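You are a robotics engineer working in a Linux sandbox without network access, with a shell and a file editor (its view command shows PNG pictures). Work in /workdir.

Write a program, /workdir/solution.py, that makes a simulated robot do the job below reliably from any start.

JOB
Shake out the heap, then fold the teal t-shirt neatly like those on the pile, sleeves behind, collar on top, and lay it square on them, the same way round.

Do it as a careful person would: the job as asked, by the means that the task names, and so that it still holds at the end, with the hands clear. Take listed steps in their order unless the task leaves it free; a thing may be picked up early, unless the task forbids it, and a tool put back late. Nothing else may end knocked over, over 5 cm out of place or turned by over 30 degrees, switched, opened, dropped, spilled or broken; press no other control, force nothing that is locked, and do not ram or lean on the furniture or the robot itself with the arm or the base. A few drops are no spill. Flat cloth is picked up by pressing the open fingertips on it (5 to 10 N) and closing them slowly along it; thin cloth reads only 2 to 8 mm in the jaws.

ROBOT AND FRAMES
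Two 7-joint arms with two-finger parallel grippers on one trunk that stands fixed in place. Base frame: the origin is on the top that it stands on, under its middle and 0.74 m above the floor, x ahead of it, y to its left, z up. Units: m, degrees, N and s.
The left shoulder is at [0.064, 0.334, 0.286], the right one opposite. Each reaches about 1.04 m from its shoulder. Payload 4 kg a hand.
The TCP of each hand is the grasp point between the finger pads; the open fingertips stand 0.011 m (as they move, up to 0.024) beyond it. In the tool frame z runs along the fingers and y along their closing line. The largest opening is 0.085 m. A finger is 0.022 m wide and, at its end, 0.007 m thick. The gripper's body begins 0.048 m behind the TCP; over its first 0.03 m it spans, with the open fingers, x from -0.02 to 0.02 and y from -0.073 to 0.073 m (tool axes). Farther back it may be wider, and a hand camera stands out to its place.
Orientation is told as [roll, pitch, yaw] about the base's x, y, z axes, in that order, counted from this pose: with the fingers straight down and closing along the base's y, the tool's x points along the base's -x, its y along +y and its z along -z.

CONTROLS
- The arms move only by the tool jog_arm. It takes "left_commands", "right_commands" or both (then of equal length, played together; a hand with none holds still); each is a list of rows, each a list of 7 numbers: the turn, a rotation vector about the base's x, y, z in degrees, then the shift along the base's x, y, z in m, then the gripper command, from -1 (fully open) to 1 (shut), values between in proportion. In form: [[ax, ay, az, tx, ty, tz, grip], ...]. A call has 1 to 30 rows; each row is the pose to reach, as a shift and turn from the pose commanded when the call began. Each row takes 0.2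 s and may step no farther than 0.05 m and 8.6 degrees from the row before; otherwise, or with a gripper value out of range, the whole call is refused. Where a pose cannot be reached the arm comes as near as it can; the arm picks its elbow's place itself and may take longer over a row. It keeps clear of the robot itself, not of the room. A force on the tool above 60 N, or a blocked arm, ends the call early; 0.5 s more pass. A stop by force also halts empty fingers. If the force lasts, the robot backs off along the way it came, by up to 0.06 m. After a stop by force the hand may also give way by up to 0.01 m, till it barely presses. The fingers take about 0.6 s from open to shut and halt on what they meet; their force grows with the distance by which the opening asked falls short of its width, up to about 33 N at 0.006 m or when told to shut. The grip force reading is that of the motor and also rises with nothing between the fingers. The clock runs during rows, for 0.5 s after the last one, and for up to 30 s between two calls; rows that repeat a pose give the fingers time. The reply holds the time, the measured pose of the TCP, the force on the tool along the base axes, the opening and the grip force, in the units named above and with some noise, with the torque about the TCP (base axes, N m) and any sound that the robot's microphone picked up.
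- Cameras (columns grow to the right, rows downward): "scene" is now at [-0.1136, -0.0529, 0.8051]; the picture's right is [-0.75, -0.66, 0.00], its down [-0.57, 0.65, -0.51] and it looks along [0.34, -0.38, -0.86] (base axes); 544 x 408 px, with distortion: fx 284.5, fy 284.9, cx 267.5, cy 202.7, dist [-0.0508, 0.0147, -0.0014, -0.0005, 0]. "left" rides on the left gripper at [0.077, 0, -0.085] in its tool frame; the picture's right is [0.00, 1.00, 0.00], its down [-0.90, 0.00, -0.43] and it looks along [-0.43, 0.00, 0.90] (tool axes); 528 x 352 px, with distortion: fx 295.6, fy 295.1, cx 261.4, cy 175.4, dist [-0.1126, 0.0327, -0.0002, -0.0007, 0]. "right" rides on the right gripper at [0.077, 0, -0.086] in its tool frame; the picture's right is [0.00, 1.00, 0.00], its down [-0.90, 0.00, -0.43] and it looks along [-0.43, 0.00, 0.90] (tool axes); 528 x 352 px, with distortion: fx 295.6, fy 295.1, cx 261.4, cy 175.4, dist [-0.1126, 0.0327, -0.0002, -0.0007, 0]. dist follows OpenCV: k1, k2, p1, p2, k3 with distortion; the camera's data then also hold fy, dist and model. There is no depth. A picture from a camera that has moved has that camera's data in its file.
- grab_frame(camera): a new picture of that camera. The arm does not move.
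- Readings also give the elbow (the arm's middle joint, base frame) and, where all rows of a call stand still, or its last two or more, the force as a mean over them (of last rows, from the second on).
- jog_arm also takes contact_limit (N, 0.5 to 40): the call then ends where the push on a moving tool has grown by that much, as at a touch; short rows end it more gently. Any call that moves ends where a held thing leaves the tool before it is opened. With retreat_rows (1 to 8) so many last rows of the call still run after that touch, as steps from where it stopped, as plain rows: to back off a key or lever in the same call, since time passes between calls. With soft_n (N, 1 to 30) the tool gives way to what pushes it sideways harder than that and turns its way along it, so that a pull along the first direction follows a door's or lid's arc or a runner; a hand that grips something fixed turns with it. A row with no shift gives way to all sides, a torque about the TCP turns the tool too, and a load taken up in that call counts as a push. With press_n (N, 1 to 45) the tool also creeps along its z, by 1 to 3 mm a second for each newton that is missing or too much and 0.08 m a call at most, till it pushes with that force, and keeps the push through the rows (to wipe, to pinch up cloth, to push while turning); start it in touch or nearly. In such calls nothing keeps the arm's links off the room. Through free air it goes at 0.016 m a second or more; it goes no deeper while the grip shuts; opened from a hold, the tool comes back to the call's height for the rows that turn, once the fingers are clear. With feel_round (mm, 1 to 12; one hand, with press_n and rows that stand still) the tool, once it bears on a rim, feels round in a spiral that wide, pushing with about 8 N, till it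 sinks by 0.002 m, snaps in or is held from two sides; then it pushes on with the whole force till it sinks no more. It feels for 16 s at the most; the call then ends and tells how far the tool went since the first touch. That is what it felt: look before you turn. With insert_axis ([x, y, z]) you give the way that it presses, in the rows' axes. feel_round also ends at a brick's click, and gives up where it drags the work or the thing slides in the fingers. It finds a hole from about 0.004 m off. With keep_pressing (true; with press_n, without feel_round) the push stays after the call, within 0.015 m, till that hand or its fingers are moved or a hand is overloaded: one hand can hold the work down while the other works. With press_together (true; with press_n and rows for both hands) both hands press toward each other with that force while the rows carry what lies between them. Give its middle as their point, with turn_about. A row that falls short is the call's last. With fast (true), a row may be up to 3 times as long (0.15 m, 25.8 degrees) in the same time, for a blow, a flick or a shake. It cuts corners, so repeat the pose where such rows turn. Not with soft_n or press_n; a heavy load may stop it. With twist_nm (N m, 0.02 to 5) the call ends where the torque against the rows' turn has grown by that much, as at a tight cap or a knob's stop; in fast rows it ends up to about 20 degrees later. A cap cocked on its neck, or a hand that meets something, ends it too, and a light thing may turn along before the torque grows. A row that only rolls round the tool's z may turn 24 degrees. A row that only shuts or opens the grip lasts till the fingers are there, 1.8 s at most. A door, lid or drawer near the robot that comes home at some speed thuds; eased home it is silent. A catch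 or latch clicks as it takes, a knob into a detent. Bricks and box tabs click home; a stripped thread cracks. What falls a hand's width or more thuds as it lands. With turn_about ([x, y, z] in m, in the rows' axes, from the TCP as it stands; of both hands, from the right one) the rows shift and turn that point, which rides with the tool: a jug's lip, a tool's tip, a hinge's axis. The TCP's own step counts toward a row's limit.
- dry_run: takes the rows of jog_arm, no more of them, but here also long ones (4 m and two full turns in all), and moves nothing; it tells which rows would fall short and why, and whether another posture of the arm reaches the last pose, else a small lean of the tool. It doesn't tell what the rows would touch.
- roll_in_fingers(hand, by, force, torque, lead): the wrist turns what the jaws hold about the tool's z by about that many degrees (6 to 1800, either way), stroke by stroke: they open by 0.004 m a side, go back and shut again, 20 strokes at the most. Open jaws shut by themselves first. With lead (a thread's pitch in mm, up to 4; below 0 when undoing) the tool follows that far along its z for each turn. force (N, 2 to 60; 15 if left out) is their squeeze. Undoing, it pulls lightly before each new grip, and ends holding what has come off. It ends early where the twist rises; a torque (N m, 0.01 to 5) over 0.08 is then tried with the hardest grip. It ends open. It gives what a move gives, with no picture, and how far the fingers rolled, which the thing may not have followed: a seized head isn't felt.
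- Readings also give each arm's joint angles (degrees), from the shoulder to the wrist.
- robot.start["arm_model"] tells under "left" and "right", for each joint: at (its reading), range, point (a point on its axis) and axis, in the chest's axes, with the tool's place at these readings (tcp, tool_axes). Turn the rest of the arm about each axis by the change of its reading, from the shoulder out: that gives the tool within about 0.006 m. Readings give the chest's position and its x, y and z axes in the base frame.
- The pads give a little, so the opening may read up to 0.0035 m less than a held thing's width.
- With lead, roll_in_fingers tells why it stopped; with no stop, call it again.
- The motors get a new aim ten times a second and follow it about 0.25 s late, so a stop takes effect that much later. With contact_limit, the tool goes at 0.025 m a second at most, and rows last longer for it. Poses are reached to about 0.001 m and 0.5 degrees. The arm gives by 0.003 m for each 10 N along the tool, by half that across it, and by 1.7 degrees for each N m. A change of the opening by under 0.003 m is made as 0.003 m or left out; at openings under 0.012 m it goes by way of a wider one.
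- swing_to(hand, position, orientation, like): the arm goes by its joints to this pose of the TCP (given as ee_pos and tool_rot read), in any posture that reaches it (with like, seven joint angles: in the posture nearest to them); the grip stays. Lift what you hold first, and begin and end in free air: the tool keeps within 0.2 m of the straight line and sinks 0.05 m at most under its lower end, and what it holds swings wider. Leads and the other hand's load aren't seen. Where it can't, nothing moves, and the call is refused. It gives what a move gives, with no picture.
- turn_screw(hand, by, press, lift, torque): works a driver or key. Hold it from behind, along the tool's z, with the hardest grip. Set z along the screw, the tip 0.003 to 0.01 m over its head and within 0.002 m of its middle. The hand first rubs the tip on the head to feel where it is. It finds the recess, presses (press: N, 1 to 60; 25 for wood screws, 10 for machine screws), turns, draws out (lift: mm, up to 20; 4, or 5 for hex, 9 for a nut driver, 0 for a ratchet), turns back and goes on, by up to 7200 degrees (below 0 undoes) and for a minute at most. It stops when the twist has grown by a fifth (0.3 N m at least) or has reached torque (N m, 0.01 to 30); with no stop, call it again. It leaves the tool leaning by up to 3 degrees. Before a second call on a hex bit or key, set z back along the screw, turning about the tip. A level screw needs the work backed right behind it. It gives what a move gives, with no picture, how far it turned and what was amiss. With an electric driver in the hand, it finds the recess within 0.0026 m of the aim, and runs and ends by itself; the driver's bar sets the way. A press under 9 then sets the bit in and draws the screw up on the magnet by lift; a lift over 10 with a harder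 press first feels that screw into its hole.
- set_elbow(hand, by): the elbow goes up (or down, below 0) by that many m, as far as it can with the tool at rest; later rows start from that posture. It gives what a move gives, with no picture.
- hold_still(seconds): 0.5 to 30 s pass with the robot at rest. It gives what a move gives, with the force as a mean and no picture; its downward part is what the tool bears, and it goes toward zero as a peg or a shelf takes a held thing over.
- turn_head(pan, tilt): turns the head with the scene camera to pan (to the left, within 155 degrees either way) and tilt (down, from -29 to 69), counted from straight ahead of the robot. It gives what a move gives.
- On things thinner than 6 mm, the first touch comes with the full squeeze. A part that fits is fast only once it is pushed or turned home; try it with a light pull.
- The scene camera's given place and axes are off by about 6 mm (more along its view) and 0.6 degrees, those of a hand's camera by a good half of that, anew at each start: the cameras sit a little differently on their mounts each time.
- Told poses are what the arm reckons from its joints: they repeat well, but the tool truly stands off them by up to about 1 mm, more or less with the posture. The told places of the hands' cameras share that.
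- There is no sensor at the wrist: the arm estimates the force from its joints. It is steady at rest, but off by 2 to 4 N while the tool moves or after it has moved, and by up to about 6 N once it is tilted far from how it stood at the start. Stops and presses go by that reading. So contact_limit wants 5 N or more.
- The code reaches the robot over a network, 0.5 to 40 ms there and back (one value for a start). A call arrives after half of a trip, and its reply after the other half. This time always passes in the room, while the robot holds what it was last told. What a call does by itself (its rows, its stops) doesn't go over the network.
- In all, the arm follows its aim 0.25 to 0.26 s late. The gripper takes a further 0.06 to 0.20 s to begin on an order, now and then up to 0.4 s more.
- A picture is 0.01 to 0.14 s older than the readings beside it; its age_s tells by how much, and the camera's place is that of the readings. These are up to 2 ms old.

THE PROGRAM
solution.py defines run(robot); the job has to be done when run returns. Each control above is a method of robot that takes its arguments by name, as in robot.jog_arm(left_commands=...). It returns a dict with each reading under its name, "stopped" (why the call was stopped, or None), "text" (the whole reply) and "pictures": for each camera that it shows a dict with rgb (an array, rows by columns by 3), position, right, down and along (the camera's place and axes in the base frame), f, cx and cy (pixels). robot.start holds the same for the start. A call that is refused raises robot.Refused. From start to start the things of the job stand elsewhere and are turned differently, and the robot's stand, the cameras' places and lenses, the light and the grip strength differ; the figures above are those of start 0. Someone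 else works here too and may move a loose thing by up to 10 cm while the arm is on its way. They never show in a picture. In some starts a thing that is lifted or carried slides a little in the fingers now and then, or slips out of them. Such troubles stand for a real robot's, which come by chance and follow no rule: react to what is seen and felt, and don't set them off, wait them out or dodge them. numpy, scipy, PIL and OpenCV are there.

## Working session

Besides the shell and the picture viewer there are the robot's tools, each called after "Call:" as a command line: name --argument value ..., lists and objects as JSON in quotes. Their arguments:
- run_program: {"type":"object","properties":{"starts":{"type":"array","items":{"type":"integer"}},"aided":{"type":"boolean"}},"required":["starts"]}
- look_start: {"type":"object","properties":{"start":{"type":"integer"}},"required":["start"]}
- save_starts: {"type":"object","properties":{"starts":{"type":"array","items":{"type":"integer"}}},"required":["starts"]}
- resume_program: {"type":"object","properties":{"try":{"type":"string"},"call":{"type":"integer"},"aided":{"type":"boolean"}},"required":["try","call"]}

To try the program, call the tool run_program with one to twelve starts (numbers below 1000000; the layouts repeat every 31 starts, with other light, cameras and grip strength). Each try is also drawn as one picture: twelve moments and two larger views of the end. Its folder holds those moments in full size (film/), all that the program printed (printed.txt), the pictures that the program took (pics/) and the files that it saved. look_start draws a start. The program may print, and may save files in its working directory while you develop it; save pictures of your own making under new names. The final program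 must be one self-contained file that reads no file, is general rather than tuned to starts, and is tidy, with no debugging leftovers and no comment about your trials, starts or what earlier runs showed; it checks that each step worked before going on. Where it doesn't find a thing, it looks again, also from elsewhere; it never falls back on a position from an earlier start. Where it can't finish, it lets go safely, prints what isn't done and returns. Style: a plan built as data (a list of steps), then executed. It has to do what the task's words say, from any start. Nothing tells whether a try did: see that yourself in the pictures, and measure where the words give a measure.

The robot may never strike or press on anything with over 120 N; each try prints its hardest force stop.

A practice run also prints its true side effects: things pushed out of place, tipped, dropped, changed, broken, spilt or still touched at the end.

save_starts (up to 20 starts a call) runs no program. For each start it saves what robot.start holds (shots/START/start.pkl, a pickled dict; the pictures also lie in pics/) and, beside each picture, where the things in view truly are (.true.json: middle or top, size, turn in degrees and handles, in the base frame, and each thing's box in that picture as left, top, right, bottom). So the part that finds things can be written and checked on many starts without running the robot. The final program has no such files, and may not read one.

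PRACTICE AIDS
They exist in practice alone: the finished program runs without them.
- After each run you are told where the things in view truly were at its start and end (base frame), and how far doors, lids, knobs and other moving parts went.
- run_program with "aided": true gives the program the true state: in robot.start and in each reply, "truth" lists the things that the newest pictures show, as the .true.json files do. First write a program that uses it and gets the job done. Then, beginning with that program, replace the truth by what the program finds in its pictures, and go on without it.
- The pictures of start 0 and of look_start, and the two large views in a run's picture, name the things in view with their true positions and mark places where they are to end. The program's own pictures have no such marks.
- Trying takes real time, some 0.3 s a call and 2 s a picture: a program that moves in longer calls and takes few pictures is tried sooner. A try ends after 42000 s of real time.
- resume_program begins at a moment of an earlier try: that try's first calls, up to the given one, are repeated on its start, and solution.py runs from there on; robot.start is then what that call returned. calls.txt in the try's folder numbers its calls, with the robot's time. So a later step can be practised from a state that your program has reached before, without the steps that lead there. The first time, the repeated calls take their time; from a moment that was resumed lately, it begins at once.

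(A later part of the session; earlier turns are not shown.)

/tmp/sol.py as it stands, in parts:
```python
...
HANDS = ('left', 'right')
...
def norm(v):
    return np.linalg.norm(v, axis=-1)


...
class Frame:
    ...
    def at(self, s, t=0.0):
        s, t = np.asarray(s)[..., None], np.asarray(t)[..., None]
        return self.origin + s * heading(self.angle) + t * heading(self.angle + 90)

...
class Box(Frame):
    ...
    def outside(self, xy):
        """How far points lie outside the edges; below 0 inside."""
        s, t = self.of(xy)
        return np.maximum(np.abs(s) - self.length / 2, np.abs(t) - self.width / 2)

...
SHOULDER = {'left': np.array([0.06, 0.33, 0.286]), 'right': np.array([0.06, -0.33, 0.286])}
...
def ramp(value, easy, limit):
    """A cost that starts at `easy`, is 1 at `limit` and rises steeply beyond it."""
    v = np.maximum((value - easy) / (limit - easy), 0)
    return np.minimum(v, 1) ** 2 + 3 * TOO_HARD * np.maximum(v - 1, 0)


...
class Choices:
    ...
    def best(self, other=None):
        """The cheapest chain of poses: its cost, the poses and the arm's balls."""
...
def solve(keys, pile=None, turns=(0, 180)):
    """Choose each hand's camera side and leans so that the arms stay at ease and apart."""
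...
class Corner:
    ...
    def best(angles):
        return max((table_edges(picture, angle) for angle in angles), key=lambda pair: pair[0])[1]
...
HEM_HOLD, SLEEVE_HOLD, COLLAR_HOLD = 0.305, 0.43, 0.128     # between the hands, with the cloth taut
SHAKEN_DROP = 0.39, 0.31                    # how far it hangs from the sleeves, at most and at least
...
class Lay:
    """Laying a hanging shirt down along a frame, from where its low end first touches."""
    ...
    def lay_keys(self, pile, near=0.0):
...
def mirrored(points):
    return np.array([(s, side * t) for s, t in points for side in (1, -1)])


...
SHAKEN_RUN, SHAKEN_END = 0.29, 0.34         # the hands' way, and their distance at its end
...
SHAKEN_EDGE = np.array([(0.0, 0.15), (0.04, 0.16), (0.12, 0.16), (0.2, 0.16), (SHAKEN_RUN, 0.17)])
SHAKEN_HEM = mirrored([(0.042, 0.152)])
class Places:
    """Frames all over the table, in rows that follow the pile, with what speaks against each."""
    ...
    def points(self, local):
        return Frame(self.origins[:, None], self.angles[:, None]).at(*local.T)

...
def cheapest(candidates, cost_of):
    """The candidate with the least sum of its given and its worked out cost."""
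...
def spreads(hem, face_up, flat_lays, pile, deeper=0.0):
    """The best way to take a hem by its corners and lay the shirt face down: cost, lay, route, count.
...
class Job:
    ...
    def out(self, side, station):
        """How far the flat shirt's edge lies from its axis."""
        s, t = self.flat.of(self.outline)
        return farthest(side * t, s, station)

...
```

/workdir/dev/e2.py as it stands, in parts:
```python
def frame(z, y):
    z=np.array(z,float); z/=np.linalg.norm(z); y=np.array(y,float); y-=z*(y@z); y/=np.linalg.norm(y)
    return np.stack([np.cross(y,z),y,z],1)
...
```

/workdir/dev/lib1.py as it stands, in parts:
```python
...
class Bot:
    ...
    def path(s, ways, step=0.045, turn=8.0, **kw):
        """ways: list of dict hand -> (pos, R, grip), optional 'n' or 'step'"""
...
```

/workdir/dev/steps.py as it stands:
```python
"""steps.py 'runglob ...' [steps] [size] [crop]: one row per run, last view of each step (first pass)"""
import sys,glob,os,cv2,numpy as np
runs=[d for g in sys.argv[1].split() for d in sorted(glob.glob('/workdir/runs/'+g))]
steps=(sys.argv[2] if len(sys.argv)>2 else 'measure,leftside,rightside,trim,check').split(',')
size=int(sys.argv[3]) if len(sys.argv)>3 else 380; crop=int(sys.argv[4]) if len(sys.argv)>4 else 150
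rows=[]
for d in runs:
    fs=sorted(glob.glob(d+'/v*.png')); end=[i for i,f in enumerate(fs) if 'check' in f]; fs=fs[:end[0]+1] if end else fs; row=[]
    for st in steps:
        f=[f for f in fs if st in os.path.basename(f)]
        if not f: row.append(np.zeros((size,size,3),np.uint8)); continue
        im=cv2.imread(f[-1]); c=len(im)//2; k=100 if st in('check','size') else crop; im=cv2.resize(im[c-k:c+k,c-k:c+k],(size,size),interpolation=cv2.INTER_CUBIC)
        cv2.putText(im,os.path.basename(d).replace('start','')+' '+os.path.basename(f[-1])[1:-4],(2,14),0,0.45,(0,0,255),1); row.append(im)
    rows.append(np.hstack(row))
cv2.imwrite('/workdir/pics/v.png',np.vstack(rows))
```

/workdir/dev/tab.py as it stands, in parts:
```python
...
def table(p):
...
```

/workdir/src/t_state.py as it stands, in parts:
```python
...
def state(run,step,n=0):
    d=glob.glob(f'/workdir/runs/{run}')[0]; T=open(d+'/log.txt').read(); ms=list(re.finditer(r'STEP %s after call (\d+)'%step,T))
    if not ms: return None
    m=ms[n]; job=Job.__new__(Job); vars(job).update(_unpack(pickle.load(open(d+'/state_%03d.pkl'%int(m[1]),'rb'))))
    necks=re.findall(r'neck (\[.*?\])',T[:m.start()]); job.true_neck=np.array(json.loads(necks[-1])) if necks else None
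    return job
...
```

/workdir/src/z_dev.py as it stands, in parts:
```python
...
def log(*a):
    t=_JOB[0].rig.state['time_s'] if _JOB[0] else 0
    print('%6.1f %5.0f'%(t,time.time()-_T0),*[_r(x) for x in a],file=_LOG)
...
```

View /workdir/pics/v.png

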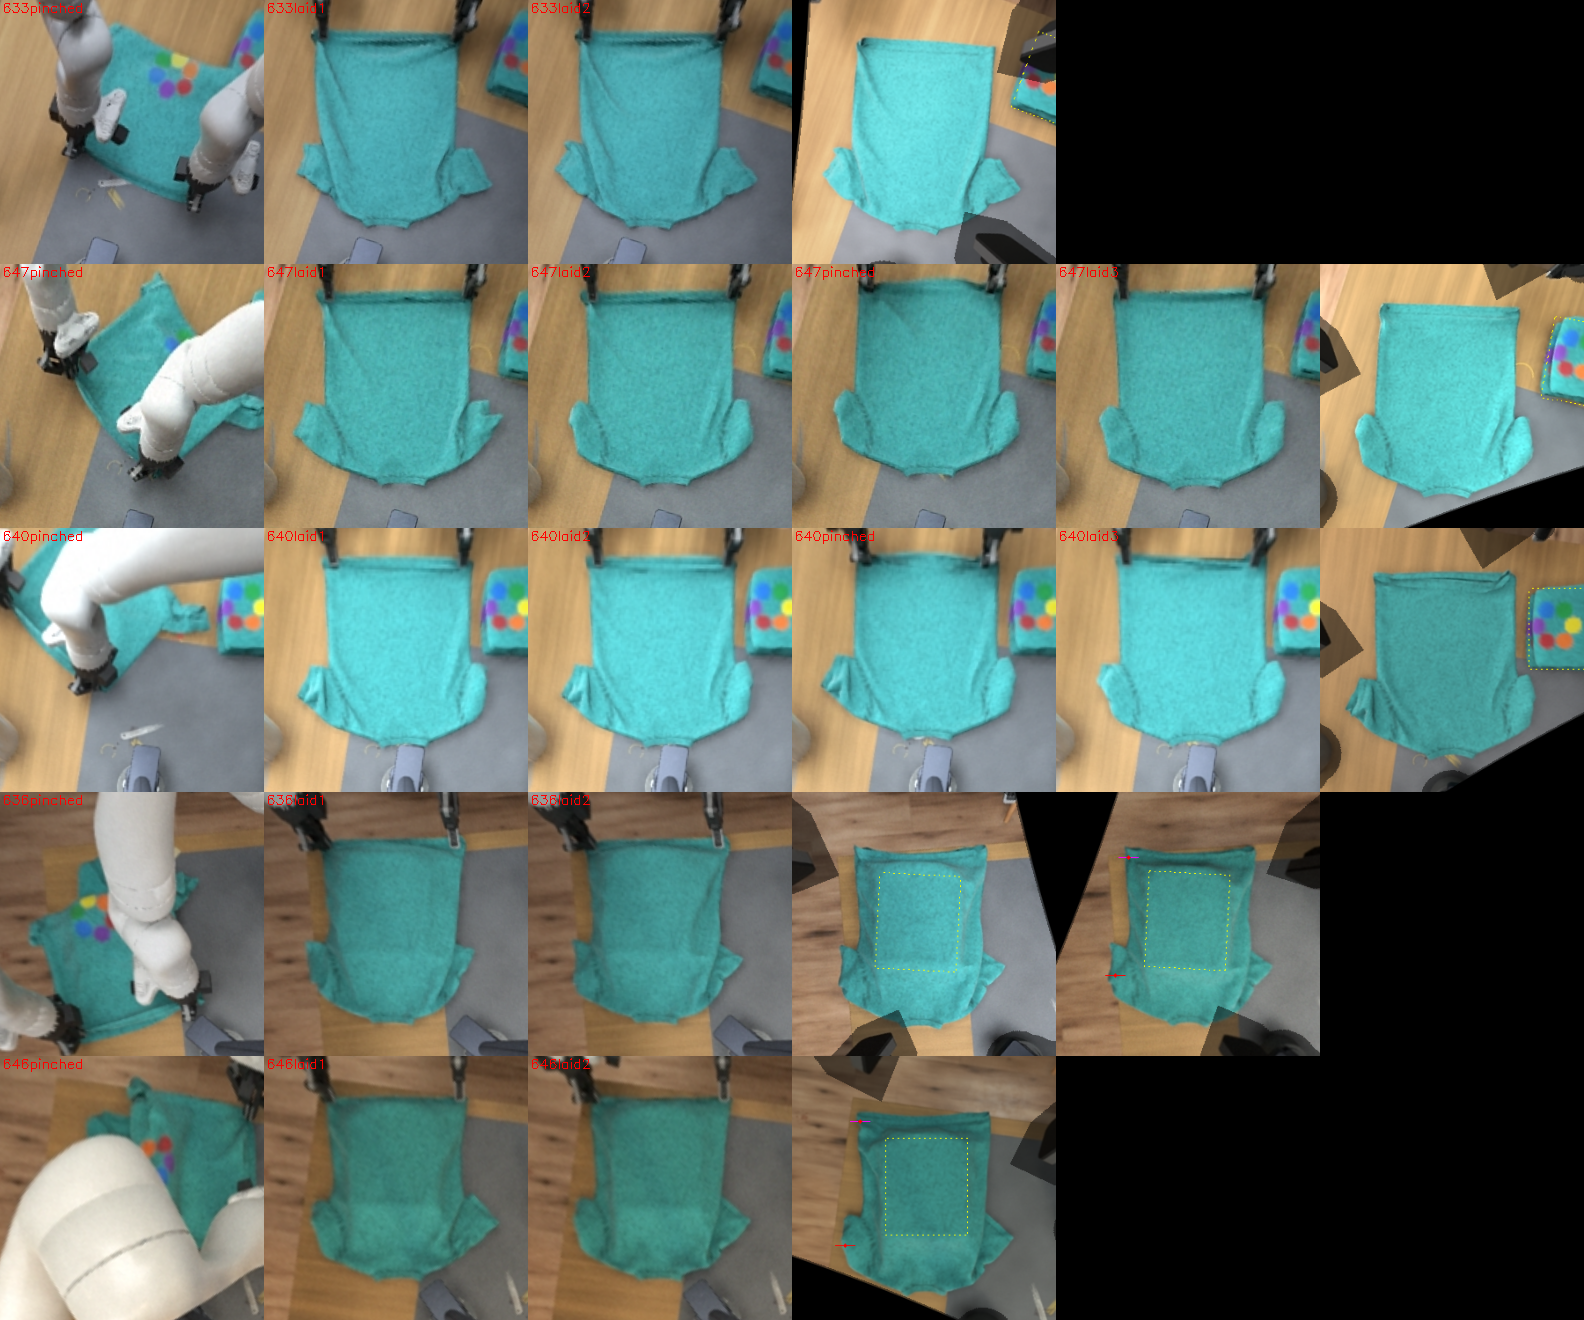

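```bash
cd /workdir; python3 - <<'E'
import re,numpy as np,glob
rows=[]
for l in open('/tmp/fq2.txt'):
    m=re.match(r'(\w) (\w+) (\w+) (\d+)_(\d+) 0 L ?(\d+) \[(.*?)\] taut (\S+) (\S+) (\S+) turn +(\S+)',l)
    if not m: continue
    T=open(f'runs/{m[4]}_start{m[5]}/log.txt').read(); H=T[:T.index('STEP left side')]; H=H[H.rindex('STEP spread'):]
    t=re.search(r'taut (\S+) l .*?F(\[.*?\]) r .*?F(\[.*?\])',H); pts=np.array([eval(x) for x in re.findall(r'at (\[.*?\])',H)][:2])
    F=np.array(eval(t[3]))-np.array(eval(t[2]))
    yl=re.findall(r'yaw (\S+) lean (\d+)',H)[:2]; b=np.degrees(np.arctan2(*(pts[0]-pts[1])[::-1]))
    rows.append((m[1],m[2],m[3],float(m[7].split()[1]),'L'+m[6],m[5],'taut',t[1],'pinch %.3f'%np.linalg.norm(pts[0]-pts[1]),'F %.1f'%(np.linalg.norm(F[:2])/2),m[9],m[10],'turn',m[11],'skew',[round((float(y)-b+90)%180-90) for y,_ in yl],'lean',[x for _,x in yl],H.count('STOP')))
for r in sorted(rows): print(*r)
E
for r in 633 647 640 636 646; do echo == $r; sed -n '/STEP spread/,/STEP left/p' runs/036_start$r/log.txt | grep -E "route|taut"  | cut -c1-170; done
```

```text
B fwd down 151.0 L11 600 taut 0.29 pinch 0.264 F 2.8 0.0028 0.0032 turn -92 skew [10, 0] lean ['0', '6'] 1
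B fwd down 159.0 L11 321 taut 0.289 pinch 0.262 F 2.5 0.0024 0.0028 turn -95 skew [10, 0] lean ['0', '6'] 1
B fwd down 160.0 L3 344 taut 0.285 pinch 0.253 F 2.7 0.0036 0.0024 turn -94 skew [-11, -11] lean ['6', '6'] 2
B fwd down 166.0 L11 414 taut 0.291 pinch 0.260 F 3.7 0.0029 0.0029 turn -93 skew [0, 0] lean ['6', '6'] 1
B fwd up 124.0 L26 429 taut 0.299 pinch 0.267 F 3.8 0.0033 0.0030 turn -11 skew [0, 0] lean ['6', '12'] 1
B fwd up 129.0 L16 357 taut 0.284 pinch 0.255 F 2.1 0.0036 0.0032 turn 7 skew [0, 0] lean ['0', '0'] 1
B fwd up 130.0 L1 497 taut 0.298 pinch 0.263 F 4.2 0.0032 0.0032 turn 3 skew [0, 0] lean ['0', '0'] 1
B fwd up 131.0 L26 460 taut 0.293 pinch 0.264 F 3.2 0.0032 0.0026 turn -9 skew [0, 10] lean ['6', '6'] 2
B fwd up 132.0 L4 314 taut 0.314 pinch 0.272 F 4.5 0.0037 0.0024 turn -81 skew [0, -10] lean ['0', '6'] 1
B fwd up 135.0 L1 559 taut 0.307 pinch 0.264 F 3.0 0.0028 0.0028 turn -17 skew [-11, -1] lean ['12', '0'] 2
B fwd up 135.0 L21 455 taut 0.292 pinch 0.260 F 3.6 0.0024 0.0024 turn 13 skew [0, 0] lean ['0', '0'] 1
B fwd up 137.0 L16 388 taut 0.287 pinch 0.260 F 3.5 0.0035 0.0029 turn -1 skew [0, 0] lean ['0', '0'] 1
B fwd up 139.0 L16 481 taut 0.298 pinch 0.268 F 1.9 0.0041 0.0031 turn -14 skew [11, -19] lean ['6', '12'] 1
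B fwd up 139.0 L18 359 taut 0.306 pinch 0.266 F 4.0 0.0032 0.0021 turn -5 skew [0, 0] lean ['0', '0'] 1
B fwd up 140.0 L18 328 taut 0.285 pinch 0.261 F 1.8 0.0032 0.0024 turn -6 skew [0, 0] lean ['0', '0'] 1
B fwd up 140.0 L6 316 taut 0.302 pinch 0.264 F 5.4 0.0039 0.0023 turn -6 skew [0, 0] lean ['0', '0'] 1
B fwd up 141.0 L16 419 taut 0.297 pinch 0.272 F 2.7 0.0025 0.0029 turn -82 skew [0, 10] lean ['0', '18'] 1
B fwd up 141.0 L26 522 taut 0.284 pinch 0.265 F 1.7 0.0036 0.0032 turn -17 skew [0, 0] lean ['6', '12'] 1
B fwd up 141.0 L3 468 taut 0.298 pinch 0.271 F 3.8 0.0023 0.0029 turn -77 skew [-11, 9] lean ['18', '30'] 1
B fwd up 142.0 L18 421 taut 0.299 pinch 0.258 F 6.3 0.0031 0.0024 turn -5 skew [0, -10] lean ['0', '6'] 2
B fwd up 142.0 L21 579 taut 0.29 pinch 0.262 F 1.6 0.0038 0.0032 turn 12 skew [0, 0] lean ['0', '0'] 1
B fwd up 142.0 L6 409 taut 0.294 pinch 0.263 F 2.5 0.0028 0.0019 turn -5 skew [0, 0] lean ['0', '0'] 1
B fwd up 143.0 L6 595 taut 0.298 pinch 0.267 F 2.5 0.0036 0.0025 turn -6 skew [0, 0] lean ['0', '0'] 1
B fwd up 144.0 L21 517 taut 0.288 pinch 0.267 F 2.5 0.0028 0.0028 turn 11 skew [0, 0] lean ['0', '0'] 1
B fwd up 144.0 L6 502 taut 0.293 pinch 0.267 F 2.3 0.0032 0.0032 turn -5 skew [0, 0] lean ['0', '0'] 1
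B fwd up 145.0 L2 312 taut 0.305 pinch 0.269 F 4.2 0.0035 0.0032 turn -75 skew [0, 0] lean ['0', '18'] 1
B fwd up 145.0 L3 313 taut 0.296 pinch 0.271 F 2.3 0.0032 0.0023 turn -81 skew [0, 10] lean ['6', '18'] 1
B fwd up 146.0 L2 374 taut 0.302 pinch 0.270 F 4.8 0.0040 0.0024 turn -79 skew [0, 0] lean ['0', '18'] 1
B fwd up 148.0 L26 615 taut 0.293 pinch 0.269 F 1.9 0.0029 0.0024 turn -17 skew [-10, 0] lean ['6', '12'] 1
B fwd up 148.0 L3 406 taut 0.289 pinch 0.263 F 3.4 0.0031 0.0037 turn -75 skew [0, 0] lean ['12', '30'] 2
B fwd up 149.0 L18 452 taut 0.302 pinch 0.268 F 1.9 0.0033 0.0019 turn -6 skew [0, -20] lean ['0', '6'] 1
B fwd up 150.0 L26 336 taut 0.305 pinch 0.272 F 4.2 0.0031 0.0028 turn -18 skew [0, 0] lean ['6', '12'] 1
B fwd up 151.0 L16 326 taut 0.291 pinch 0.268 F 2.2 0.0023 0.0020 turn -85 skew [0, 0] lean ['0', '12'] 1
B fwd up 151.0 L16 450 taut 0.296 pinch 0.269 F 1.3 0.0039 0.0029 turn -13 skew [-20, -20] lean ['12', '30'] 1
B fwd up 151.0 L3 437 taut 0.304 pinch 0.264 F 3.9 0.0040 0.0028 turn -80 skew [0, 10] lean ['6', '18'] 1
B fwd up 151.0 L3 592 taut 0.292 pinch 0.266 F 0.2 0.0027 0.0024 turn -83 skew [0, 0] lean ['6', '24'] 1
B fwd up 151.0 L4 407 taut 0.3 pinch 0.267 F 3.3 0.0030 0.0027 turn -82 skew [0, -10] lean ['6', '6'] 1
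B fwd up 152.0 L1 311 taut 0.294 pinch 0.263 F 2.5 0.0037 0.0024 turn 2 skew [0, 0] lean ['0', '0'] 1
B fwd up 152.0 L2 405 taut 0.287 pinch 0.263 F 3.6 0.0032 0.0029 turn -77 skew [0, 0] lean ['0', '18'] 1
B fwd up 153.0 L4 562 taut 0.299 pinch 0.269 F 3.7 0.0025 0.0025 turn -79 skew [0, -10] lean ['0', '12'] 1
B fwd up 154.0 L18 607 taut 0.295 pinch 0.264 F 3.1 0.0040 0.0032 turn -7 skew [0, 0] lean ['0', '0'] 1
B fwd up 154.0 L2 591 taut 0.292 pinch 0.267 F 2.9 0.0033 0.0029 turn -75 skew [0, -10] lean ['0', '24'] 1
B fwd up 154.0 L21 424 taut 0.297 pinch 0.265 F 2.0 0.0031 0.0031 turn 0 skew [0, 0] lean ['0', '6'] 1
B fwd up 157.0 L3 375 taut 0.294 pinch 0.269 F 2.8 0.0032 0.0032 turn -75 skew [-10, 0] lean ['12', '30'] 1
B fwd up 162.0 L1 404 taut 0.295 pinch 0.266 F 4.3 0.0032 0.0036 turn -88 skew [0, 0] lean ['0', '18'] 1
B fwd up 162.0 L21 331 taut 0.284 pinch 0.262 F 1.6 0.0024 0.0028 turn 11 skew [0, 0] lean ['0', '0'] 1
T back down 153.0 L28 400 taut 0.29 pinch 0.264 F 2.3 0.0032 0.0032 turn 12 skew [0, 0] lean ['12', '6'] 1
T back down 156.0 L15 387 taut 0.31 pinch 0.277 F 4.6 0.0022 0.0033 turn -48 skew [-10, -10] lean ['0', '0'] 1
T back down 158.0 L28 431 taut 0.293 pinch 0.268 F 2.7 0.0034 0.0034 turn -100 skew [0, -10] lean ['6', '0'] 1
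T back down 159.0 L0 372 taut 0.291 pinch 0.264 F 2.0 0.0029 0.0036 turn -78 skew [0, -10] lean ['6', '0'] 1
T back down 159.0 L15 356 taut 0.293 pinch 0.266 F 3.0 0.0032 0.0032 turn 9 skew [10, 0] lean ['6', '6'] 1
T back down 159.0 L15 604 taut 0.303 pinch 0.273 F 2.2 0.0024 0.0027 turn -47 skew [0, 0] lean ['6', '0'] 1
T back down 159.0 L19 577 taut 0.293 pinch 0.268 F 4.6 0.0032 0.0029 turn -43 skew [0, 0] lean ['6', '0'] 1
T back down 160.0 L0 341 taut 0.302 pinch 0.268 F 3.6 0.0029 0.0038 turn -103 skew [0, 0] lean ['6', '0'] 1
T back down 160.0 L19 391 taut 0.301 pinch 0.273 F 2.5 0.0032 0.0032 turn 15 skew [0, 0] lean ['0', '6'] 1
T back down 160.0 L28 369 taut 0.291 pinch 0.269 F 1.7 0.0029 0.0033 turn 5 skew [0, 0] lean ['0', '6'] 1
T back down 160.0 L28 586 taut 0.297 pinch 0.269 F 1.7 0.0032 0.0032 turn 34 skew [0, 0] lean ['0', '0'] 1
T back down 161.0 L19 515 taut 0.292 pinch 0.267 F 3.4 0.0040 0.0037 turn 14 skew [0, 0] lean ['0', '0'] 1
T back down 161.0 L29 370 taut 0.293 pinch 0.269 F 3.1 0.0036 0.0032 turn -105 skew [0, 0] lean ['6', '0'] 1
T back down 162.0 L14 355 taut 0.292 pinch 0.254 F 4.5 0.0031 0.0036 turn -89 skew [0, 0] lean ['6', '6'] 1
T back down 162.0 L15 325 taut 0.294 pinch 0.270 F 2.4 0.0032 0.0032 turn -98 skew [0, -10] lean ['6', '0'] 1
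T back down 162.0 L29 587 taut 0.296 pinch 0.271 F 0.5 0.0026 0.0032 turn -85 skew [0, 0] lean ['6', '0'] 1
T back down 163.0 L29 401 taut 0.292 pinch 0.266 F 1.9 0.0035 0.0035 turn -83 skew [0, -10] lean ['6', '0'] 1
T back down 163.0 L30 402 taut 0.298 pinch 0.270 F 3.1 0.0035 0.0032 turn 25 skew [0, 0] lean ['0', '6'] 1
T back down 166.0 L19 360 taut 0.287 pinch 0.266 F 2.2 0.0036 0.0036 turn -23 skew [0, 0] lean ['6', '0'] 1
T back down 167.0 L0 589 taut 0.303 pinch 0.272 F 4.2 0.0023 0.0030 turn -97 skew [0, -10] lean ['6', '0'] 1
T back down 168.0 L28 524 taut 0.309 pinch 0.274 F 3.8 0.0022 0.0033 turn -78 skew [0, 0] lean ['6', '0'] 1
T back up 139.0 L9 536 taut 0.286 pinch 0.259 F 2.6 0.0036 0.0036 turn 31 skew [0, 0] lean ['0', '0'] 1
T fwd up 118.0 L14 603 taut 0.308 pinch 0.274 F 3.6 0.0022 0.0022 turn 70 skew [20, 0] lean ['0', '0'] 1
T fwd up 132.0 L9 505 taut 0.295 pinch 0.264 F 4.6 0.0028 0.0028 turn 71 skew [10, 10] lean ['6', '0'] 2
T fwd up 133.0 L13 540 taut 0.292 pinch 0.268 F 3.8 0.0032 0.0032 turn 33 skew [0, 10] lean ['0', '6'] 1
T fwd up 134.0 L5 346 taut 0.3 pinch 0.274 F 5.0 0.0033 0.0024 turn 2 skew [0, 0] lean ['12', '0'] 1
T fwd up 135.0 L5 501 taut 0.298 pinch 0.269 F 3.6 0.0035 0.0035 turn 12 skew [1, 1] lean ['6', '6'] 1
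T fwd up 136.0 L20 423 taut 0.296 pinch 0.268 F 3.9 0.0032 0.0032 turn 30 skew [0, 0] lean ['6', '0'] 1
T fwd up 138.0 L5 563 taut 0.308 pinch 0.272 F 4.0 0.0023 0.0020 turn 3 skew [0, 0] lean ['12', '0'] 1
T fwd up 139.0 L14 386 taut 0.304 pinch 0.267 F 4.2 0.0023 0.0029 turn 71 skew [10, 0] lean ['6', '0'] 1
T fwd up 140.0 L8 349 taut 0.302 pinch 0.269 F 4.4 0.0032 0.0023 turn 40 skew [0, 0] lean ['6', '0'] 1
T fwd up 142.0 L27 554 taut 0.309 pinch 0.267 F 4.4 0.0023 0.0020 turn 51 skew [0, 0] lean ['6', '0'] 1
T fwd up 143.0 L17 544 taut 0.288 pinch 0.255 F 7.8 0.0031 0.0039 turn 22 skew [0, 10] lean ['0', '0'] 2
T fwd up 144.0 L12 322 taut 0.301 pinch 0.272 F 2.9 0.0033 0.0023 turn 43 skew [0, 0] lean ['6', '0'] 1
T fwd up 144.0 L13 354 taut 0.286 pinch 0.271 F 1.5 0.0032 0.0024 turn 21 skew [0, 10] lean ['0', '6'] 1
T fwd up 144.0 L27 585 taut 0.291 pinch 0.266 F 2.8 0.0032 0.0024 turn 53 skew [0, 0] lean ['6', '0'] 1
T fwd up 144.0 L8 442 taut 0.298 pinch 0.270 F 4.1 0.0027 0.0027 turn 42 skew [0, 0] lean ['6', '0'] 1
T fwd up 146.0 L12 570 taut 0.295 pinch 0.273 F 2.5 0.0027 0.0021 turn 32 skew [0, 0] lean ['6', '0'] 1
T fwd up 146.0 L13 571 taut 0.292 pinch 0.271 F 3.0 0.0032 0.0032 turn 22 skew [0, 10] lean ['0', '6'] 1
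T fwd up 146.0 L17 606 taut 0.31 pinch 0.272 F 4.1 0.0023 0.0027 turn 51 skew [0, 0] lean ['6', '0'] 1
T fwd up 146.0 L9 381 taut 0.301 pinch 0.267 F 5.1 0.0035 0.0029 turn 43 skew [0, 0] lean ['6', '0'] 1
T fwd up 147.0 L13 509 taut 0.296 pinch 0.269 F 4.5 0.0028 0.0024 turn 2 skew [0, 0] lean ['12', '0'] 1
T fwd up 148.0 L8 535 taut 0.296 pinch 0.274 F 2.6 0.0032 0.0028 turn 42 skew [0, 0] lean ['6', '0'] 1
T fwd up 149.0 L22 456 taut 0.303 pinch 0.270 F 3.3 0.0033 0.0040 turn 32 skew [0, 0] lean ['6', '0'] 1
T fwd up 150.0 L5 377 taut 0.301 pinch 0.270 F 3.7 0.0027 0.0019 turn 3 skew [0, 0] lean ['12', '0'] 1
T fwd up 151.0 L20 547 taut 0.291 pinch 0.268 F 2.6 0.0035 0.0027 turn 73 skew [10, 0] lean ['6', '0'] 1
T fwd up 151.0 L24 551 taut 0.294 pinch 0.268 F 1.5 0.0035 0.0027 turn 34 skew [-10, 0] lean ['6', '0'] 1
T fwd up 151.0 L25 552 taut 0.299 pinch 0.267 F 4.2 0.0036 0.0027 turn 42 skew [10, 0] lean ['6', '0'] 1
T fwd up 151.0 L25 614 taut 0.309 pinch 0.271 F 4.5 0.0027 0.0031 turn 33 skew [1, 1] lean ['6', '0'] 1
T fwd up 151.0 L7 534 taut 0.301 pinch 0.269 F 4.1 0.0032 0.0032 turn 40 skew [0, 0] lean ['6', '0'] 1
T fwd up 151.0 L8 566 taut 0.308 pinch 0.272 F 3.8 0.0032 0.0032 turn 42 skew [0, 0] lean ['6', '0'] 1
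T fwd up 152.0 L8 504 taut 0.293 pinch 0.267 F 3.3 0.0032 0.0029 turn 41 skew [0, 0] lean ['6', '0'] 1
T fwd up 153.0 L12 539 taut 0.308 pinch 0.274 F 4.7 0.0032 0.0025 turn 32 skew [0, 0] lean ['6', '0'] 1
T fwd up 154.0 L20 516 taut 0.288 pinch 0.263 F 1.3 0.0035 0.0032 turn 72 skew [10, 10] lean ['6', '0'] 1
T fwd up 155.0 L10 444 taut 0.297 pinch 0.269 F 3.2 0.0034 0.0027 turn 72 skew [20, 10] lean ['0', '0'] 1
T fwd up 155.0 L10 537 taut 0.295 pinch 0.265 F 3.0 0.0031 0.0028 turn 43 skew [10, 0] lean ['6', '0'] 1
T fwd up 155.0 L20 454 taut 0.296 pinch 0.268 F 2.8 0.0029 0.0020 turn 31 skew [0, 0] lean ['6', '0'] 1
T fwd up 155.0 L7 565 taut 0.303 pinch 0.271 F 4.1 0.0028 0.0023 turn 42 skew [-1, -1] lean ['6', '0'] 1
T fwd up 156.0 L12 508 taut 0.3 pinch 0.277 F 2.1 0.0027 0.0024 turn 33 skew [0, 0] lean ['6', '0'] 1
T fwd up 156.0 L9 443 taut 0.289 pinch 0.268 F 0.6 0.0036 0.0031 turn 42 skew [10, 0] lean ['6', '0'] 1
T fwd up 157.0 L23 550 taut 0.298 pinch 0.267 F 2.5 0.0036 0.0025 turn 43 skew [10, 0] lean ['6', '0'] 1
== 633
 168.9   792    route 3.7 l at [0.266, 0.127] yaw 267 lean 0/30 r at [0.251, -0.141] yaw 277 lean 6/8
 188.6   888    taut 0.296 l w0.0032 g25 z0.471 F[0.2, -1.8, -1.5] r w0.0019 g25 z0.473 F[-1.3, 3.4, 0.7]
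 244.5  1151    route 3.1 l at [0.512, 0.22] yaw 287 lean 0/30 r at [0.586, -0.023] yaw 287 lean 0/8
    self.taut = self.shake_and_lay(lay, route, count) / lay.width
    self.grasp(route); _trace(rig,'pinched',f)
    self.rig.pinch(route, firm)
== 647
 163.8   801    route 4.9 l at [0.338, 0.233] yaw 237 lean 6/30 r at [0.189, 0.007] yaw 57 lean 0/8
 190.2   908    taut 0.307 l w0.0036 g22 z0.472 F[1.9, -4.6, 1.2] r w0.0026 g22 z0.472 F[-0.6, 4.4, 1.0]
 245.3  1233    route 4.5 l at [0.522, 0.276] yaw 286 lean 0/30 r at [0.596, 0.021] yaw 286 lean 0/8
 266.7  1352    taut 0.296 l w0.0033 g22 z0.472 F[2.8, -2.7, -1.5] r w0.0033 g22 z0.470 F[-1.4, 4.5, 0.4]
== 640
 163.6   806    route 4.8 l at [0.359, 0.354] yaw 247 lean 6/30 r at [0.211, 0.13] yaw 57 lean 0/19
 190.7   915    taut 0.291 l w0.0036 g38 z0.472 F[-0.6, -1.6, -0.9] r w0.0029 g39 z0.471 F[-0.5, 2.3, 1.4]
 236.9  1244    route 4.7 l at [0.476, 0.223] yaw 278 lean 6/30 r at [0.512, -0.04] yaw 98 lean 0/19
 260.0  1372    taut 0.287 l w0.0036 g39 z0.471 F[-0.2, -4.2, 0.4] r w0.0036 g39 z0.470 F[-1.8, 3.5, -0.5]
== 636
 172.6   636    route 4.7 l at [0.277, 0.168] yaw 55 lean 0/20 r at [0.129, -0.043] yaw 45 lean 0/30
 201.7   837    taut 0.296 l w0.0032 g16 z0.472 F[-1.9, -3.7, 0.7] r w0.0032 g34 z0.473 F[1.8, 3.4, 0.4]
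== 646
 190.1   641    route 12.2 l at [0.074, -0.207] yaw 341 lean 18/22 r at [0.285, -0.379] yaw 121 lean 12/30
 225.1   886    taut 0.301 l w0.0032 g12 z0.471 F[-3.6, -2.7, -1.2] r w0.0026 g34 z0.472 F[2.4, 3.8, -0.3]
```

```bash
cd /workdir/src; export PYTHONPATH=.:../dev:$PYTHONPATH; cat t_lib.py; cat > ../dev/backlay.py <<'E'
from t_state import *
import t_lib
def one(L):
    ds=[d for d in sorted(glob.glob('/workdir/runs/0[23][0-9]_*')) if int(d.split('start')[1])%31==L and os.path.exists(d+'/log.txt') and 'STEP spread' in open(d+'/log.txt').read()]
    r=os.path.basename(ds[-1]); j=state(r,'shake'); table,pile,flat_lays=j.table,j.pile,j.flat_lays; out=[]
    least=min(l.cost for l in flat_lays.values())
    for forward in (True,False):
        places = Places(table, pile, SHAKEN_EDGE, SHAKEN_HEM, forward, 110)
        hem = places.points(mirrored([(0.04, 0.16), (0.04, 0.08), (0.04, 0.0)])[:-1])
        ends = places.points(mirrored([(SHAKEN_RUN, SHAKEN_END / 2)])[::1 if forward else -1])
        reach = norm(ends - np.array([SHOULDER[hand][:2] for hand in HANDS]))
        places.cost += (ramp(pile.outside(hem), 0.09, 0.045).sum(-1) + ramp(table.outside(hem), -0.06, 0.0).sum(-1) + 0.4 * (pile.outside(places.cloth) < 0.04).sum(-1) + 2 * (ramp(reach, 0.3, 0.13) + ramp(reach, 0.6, 0.8)).sum(-1))
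        c=[(Lay(frame, forward, SHAKEN_DROP[1], SHAKEN_RUN, SLEEVE_HOLD, SHAKEN_END, 0.06), cost) for frame, cost in places.best(14, 0.1)]
        def effort(lay,enough):
            cost = solve(lay.lay_keys(pile), pile).cost
            if cost<enough: cost+=spreads(lay.frame.at(*SHAKEN_HEM.T), forward, flat_lays, pile)[0]-least
            return cost
        lay,cost=cheapest(c,effort); out.append('%s %5.1f %s'%('fwd' if forward else 'back',cost,lay and (lay.frame.origin.round(2).tolist(),round(float(lay.frame.angle)))))
    T=open(ds[-1]+'/log.txt').read()
    return 'L%2d %s'%(L,r),{k:round(v.cost) for k,v in flat_lays.items()},'chosen','fwd' if j.shaken_lay.forward else 'back',re.search('front up (\w)',T)[1],*out
from multiprocessing import Pool
for o in Pool(2).imap(one,range(31)): print(*o)
E
OMP_NUM_THREADS=1 OPENBLAS_NUM_THREADS=1 python3 ../dev/backlay.py 2>&1 | grep -v Warn
```

```text
import sys,time,pickle,glob,json; sys.path.insert(0,'/workdir/dev')
from common import truth,loadpic,load
exec(''.join(open('/workdir/src/'+f).read() for f in ('a_head.py','b_arm.py','c_robot.py','d_vision.py','e_routes.py','f_steps.py','g_plan.py')))
def pic(path):
    return Picture(loadpic(path),BODY_BALLS[:,:3],BODY_BALLS[:,3],'scene' not in path)
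def true_pile(s):
    p=[t for t in truth(s%31) if 'folded' in t['name'] and t['centre'][2]>0.02][0]
    return Box(np.array(p['centre'][:2]),p['yaw']+90,0.229,0.189,0.042)
def draw(v,*masks):
    im=v.rgb[...,::-1].astype(np.uint8).copy()
    for m,c in zip(masks,[(0,0,255),(255,0,0),(0,255,255),(255,0,255),(255,255,255)]):
        im[m&~v.morph(m,cv2.MORPH_ERODE,0.001)]=c
    return np.ascontiguousarray(im[::-1,::-1])
from mont import mont
  return 'L%2d %s'%(L,r),{k:round(v.cost) for k,v in flat_lays.items()},'chosen','fwd' if j.shaken_lay.forward else 'back',re.search('front up (\w)',T)[1],*out
L 0 035_start589 {True: 54, False: 25} chosen fwd F fwd  15.9 ([0.27, -0.17], 48) back  18.3 ([0.46, 0.01], -122)
L 1 034_start559 {True: 18} chosen fwd T fwd   8.2 ([0.18, 0.11], -28) back  10.0 ([0.46, 0.1], -118)
L 2 035_start591 {True: 21} chosen fwd T fwd  10.5 ([0.17, -0.28], 32) back  13.0 ([0.53, 0.01], -138)
L 3 035_start592 {True: 19} chosen fwd T fwd  10.3 ([0.14, -0.23], 44) back  11.5 ([0.47, 0.08], -136)
L 4 034_start562 {True: 21} chosen fwd T fwd   8.4 ([0.2, -0.28], 42) back  12.6 ([0.46, 0.08], -128)
L 5 034_start563 {True: 18, False: 19} chosen fwd T fwd   4.7 ([0.22, -0.01], 19) back   5.7 ([0.5, -0.06], 129)
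L 6 035_start595 {True: 18} chosen fwd T fwd   6.0 ([0.19, 0.07], -36) back   9.6 ([0.53, 0.07], -136)
L 7 034_start565 {True: 21, False: 21} chosen fwd T fwd   5.7 ([0.25, 0.2], -24) back   6.3 ([0.54, 0.09], 156)
L 8 034_start566 {True: 21, False: 22} chosen fwd T fwd   6.1 ([0.26, 0.19], -21) back   6.8 ([0.48, 0.13], -131)
L 9 033_start536 {True: 26, False: 29} chosen fwd F fwd   6.1 ([0.28, 0.13], -6) back   6.8 ([0.45, 0.03], 134)
L10 033_start537 {True: 27, False: 27} chosen fwd T fwd   6.4 ([0.25, 0.22], -29) back   6.8 ([0.51, 0.09], 151)
L11 035_start600 {True: 20} chosen back F fwd  10.5 ([0.14, 0.01], -35) back  10.2 ([0.44, 0.05], -135)
L12 034_start570 {True: 21, False: 20} chosen fwd T fwd   7.8 ([0.28, 0.2], -17) back   8.3 ([0.54, 0.09], 153)
L13 036_start633 {True: 18, False: 19} chosen fwd T fwd   4.5 ([0.24, -0.04], 0) back   5.4 ([0.44, 0.18], -120)
L14 035_start603 {True: 18, False: 55} chosen fwd T fwd   7.0 ([0.23, 0.07], -1) back   7.5 ([0.57, 0.0], 149)
L15 035_start604 {True: 22, False: 21} chosen fwd F fwd   5.8 ([0.22, -0.1], 26) back   6.7 ([0.41, -0.18], 116)
L16 036_start636 {True: 22} chosen fwd T fwd   7.3 ([0.16, 0.05], -33) back  13.0 ([0.51, 0.06], -133)
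L17 036_start637 {True: 20, False: 19} chosen fwd T fwd   7.0 ([0.23, 0.13], -35) back   7.5 ([0.55, 0.1], 155)
L18 035_start607 {True: 24} chosen fwd T fwd   7.6 ([0.19, 0.05], -37) back  15.2 ([0.42, 0.13], -127)
L19 034_start577 {True: 32, False: 23} chosen fwd F fwd  13.6 ([0.25, -0.13], 20) back  14.6 ([0.5, 0.05], -130)
L20 036_start640 {True: 27, False: 22} chosen fwd T fwd  11.7 ([0.25, 0.23], -31) back  12.2 ([0.52, 0.09], 149)
L21 034_start579 {True: 20} chosen fwd T fwd   8.6 ([0.21, 0.03], -44) back  11.5 ([0.43, 0.1], -124)
L22 031_start456 {True: 23, False: 22} chosen fwd T fwd  10.2 ([0.25, 0.22], -22) back  11.0 ([0.62, 0.09], 148)
L23 033_start550 {True: 23, False: 23} chosen fwd T fwd   5.7 ([0.26, 0.21], -26) back   6.2 ([0.46, 0.01], 134)
L24 033_start551 {True: 21, False: 23} chosen fwd T fwd   5.8 ([0.24, 0.17], -15) back   6.1 ([0.55, 0.09], 155)
L25 035_start614 {True: 23, False: 24} chosen fwd T fwd   6.0 ([0.27, 0.18], -18) back   6.6 ([0.53, 0.09], 152)
L26 036_start646 {True: 18} chosen fwd T fwd   8.3 ([0.17, -0.27], 43) back  10.2 ([0.47, 0.06], -127)
L27 036_start647 {True: 18, False: 20} chosen fwd T fwd   6.5 ([0.23, 0.11], -32) back   6.9 ([0.56, 0.08], 148)
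L28 034_start586 {True: 52, False: 21} chosen fwd F fwd  20.0 ([0.27, 0.09], -51) back  37.2 ([0.52, 0.04], -131)
L29 034_start587 {True: 29, False: 24} chosen fwd F fwd  10.3 ([0.25, -0.17], 27) back  10.9 ([0.59, -0.15], -163)
L30 029_start402 {True: 49, False: 19} chosen fwd F fwd  21.6 ([0.26, 0.09], -44) back  35.0 ([0.5, 0.02], 146)
```

```bash
cd /workdir/dev; python3 steps.py '036_start647 036_start646 035_start600 034_start587' measure,leftside,rightside,size,top,check 310 140; sed -n '/STEP left side/,$p' ../runs/036_start647/log.txt | grep -E "outline|box|RESULT|TROUBLE|pinched" | cut -c1-200
```

```text
 299.6  1495    pinched l w0.0033 g22 z0.027 F[-2.1, 0.1, 11.8] r w0.0026 g22 z0.029 F[2.5, -0.3, 9.5]
 315.5  1565    outline s 0.0 0.447 0.03:-122/76 0.06:-176/76 0.12:-198/75 0.18:-200/72 0.24:-160/74 0.30:-158/76 0.36:-160/74 0.40:-164/72
 332.6  1622    pinched l w0.0036 g7 z0.028 F[1.9, 0.5, 7.3] r w0.0026 g21 z0.028 F[1.4, -0.5, 4.2]
 347.7  1687    outline s -0.002 0.443 0.03:-81/77 0.06:-80/79 0.12:-81/76 0.18:-83/73 0.24:-85/75 0.30:-89/77 0.36:-91/74 0.40:-93/69
 347.7  1687    outline s 0.0 0.443 0.03:-80/78 0.06:-77/81 0.12:-78/79 0.18:-79/77 0.24:-80/80 0.30:-81/84 0.36:-83/82 0.40:-85/78
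 347.7  1687    outline s -0.0 0.443 0.03:-80/78 0.06:-78/80 0.12:-78/79 0.18:-79/77 0.24:-80/80 0.30:-81/84 0.36:-83/82 0.40:-85/78
 375.5  1735 TROUBLE the left hand caught no cloth -> None l w0.0000 g18 z0.029 F[1.7, 0.5, 7.1] r w0.0040 g22 z0.028 F[0.6, 1.3, 7.3]
 379.2  1771    outline s -0.0 0.443 0.03:-80/78 0.06:-78/80 0.12:-78/79 0.18:-79/77 0.24:-80/80 0.30:-81/84 0.36:-83/82 0.40:-85/78
 391.2  1820    pinched l w0.0059 g14 z0.028 F[-0.4, -0.2, 8.0] r w0.0050 g22 z0.028 F[0.6, 1.9, 8.1]
 401.7  1892    box [0.537, -0.208] -82.101 0.22 0.185 sticks 0.0
 410.9  1898    box [0.541, 0.142] 18.033 0.237 0.169 sticks 0.0
 428.5  1942    pinched l w0.0079 g13 z0.033 F[-0.3, 0.4, 5.6] r w0.0079 g17 z0.033 F[0.1, -0.8, 6.2]
 452.3  2116    RESULT (0.019, 0.014, -0.002, -1.0, 0.132)
```

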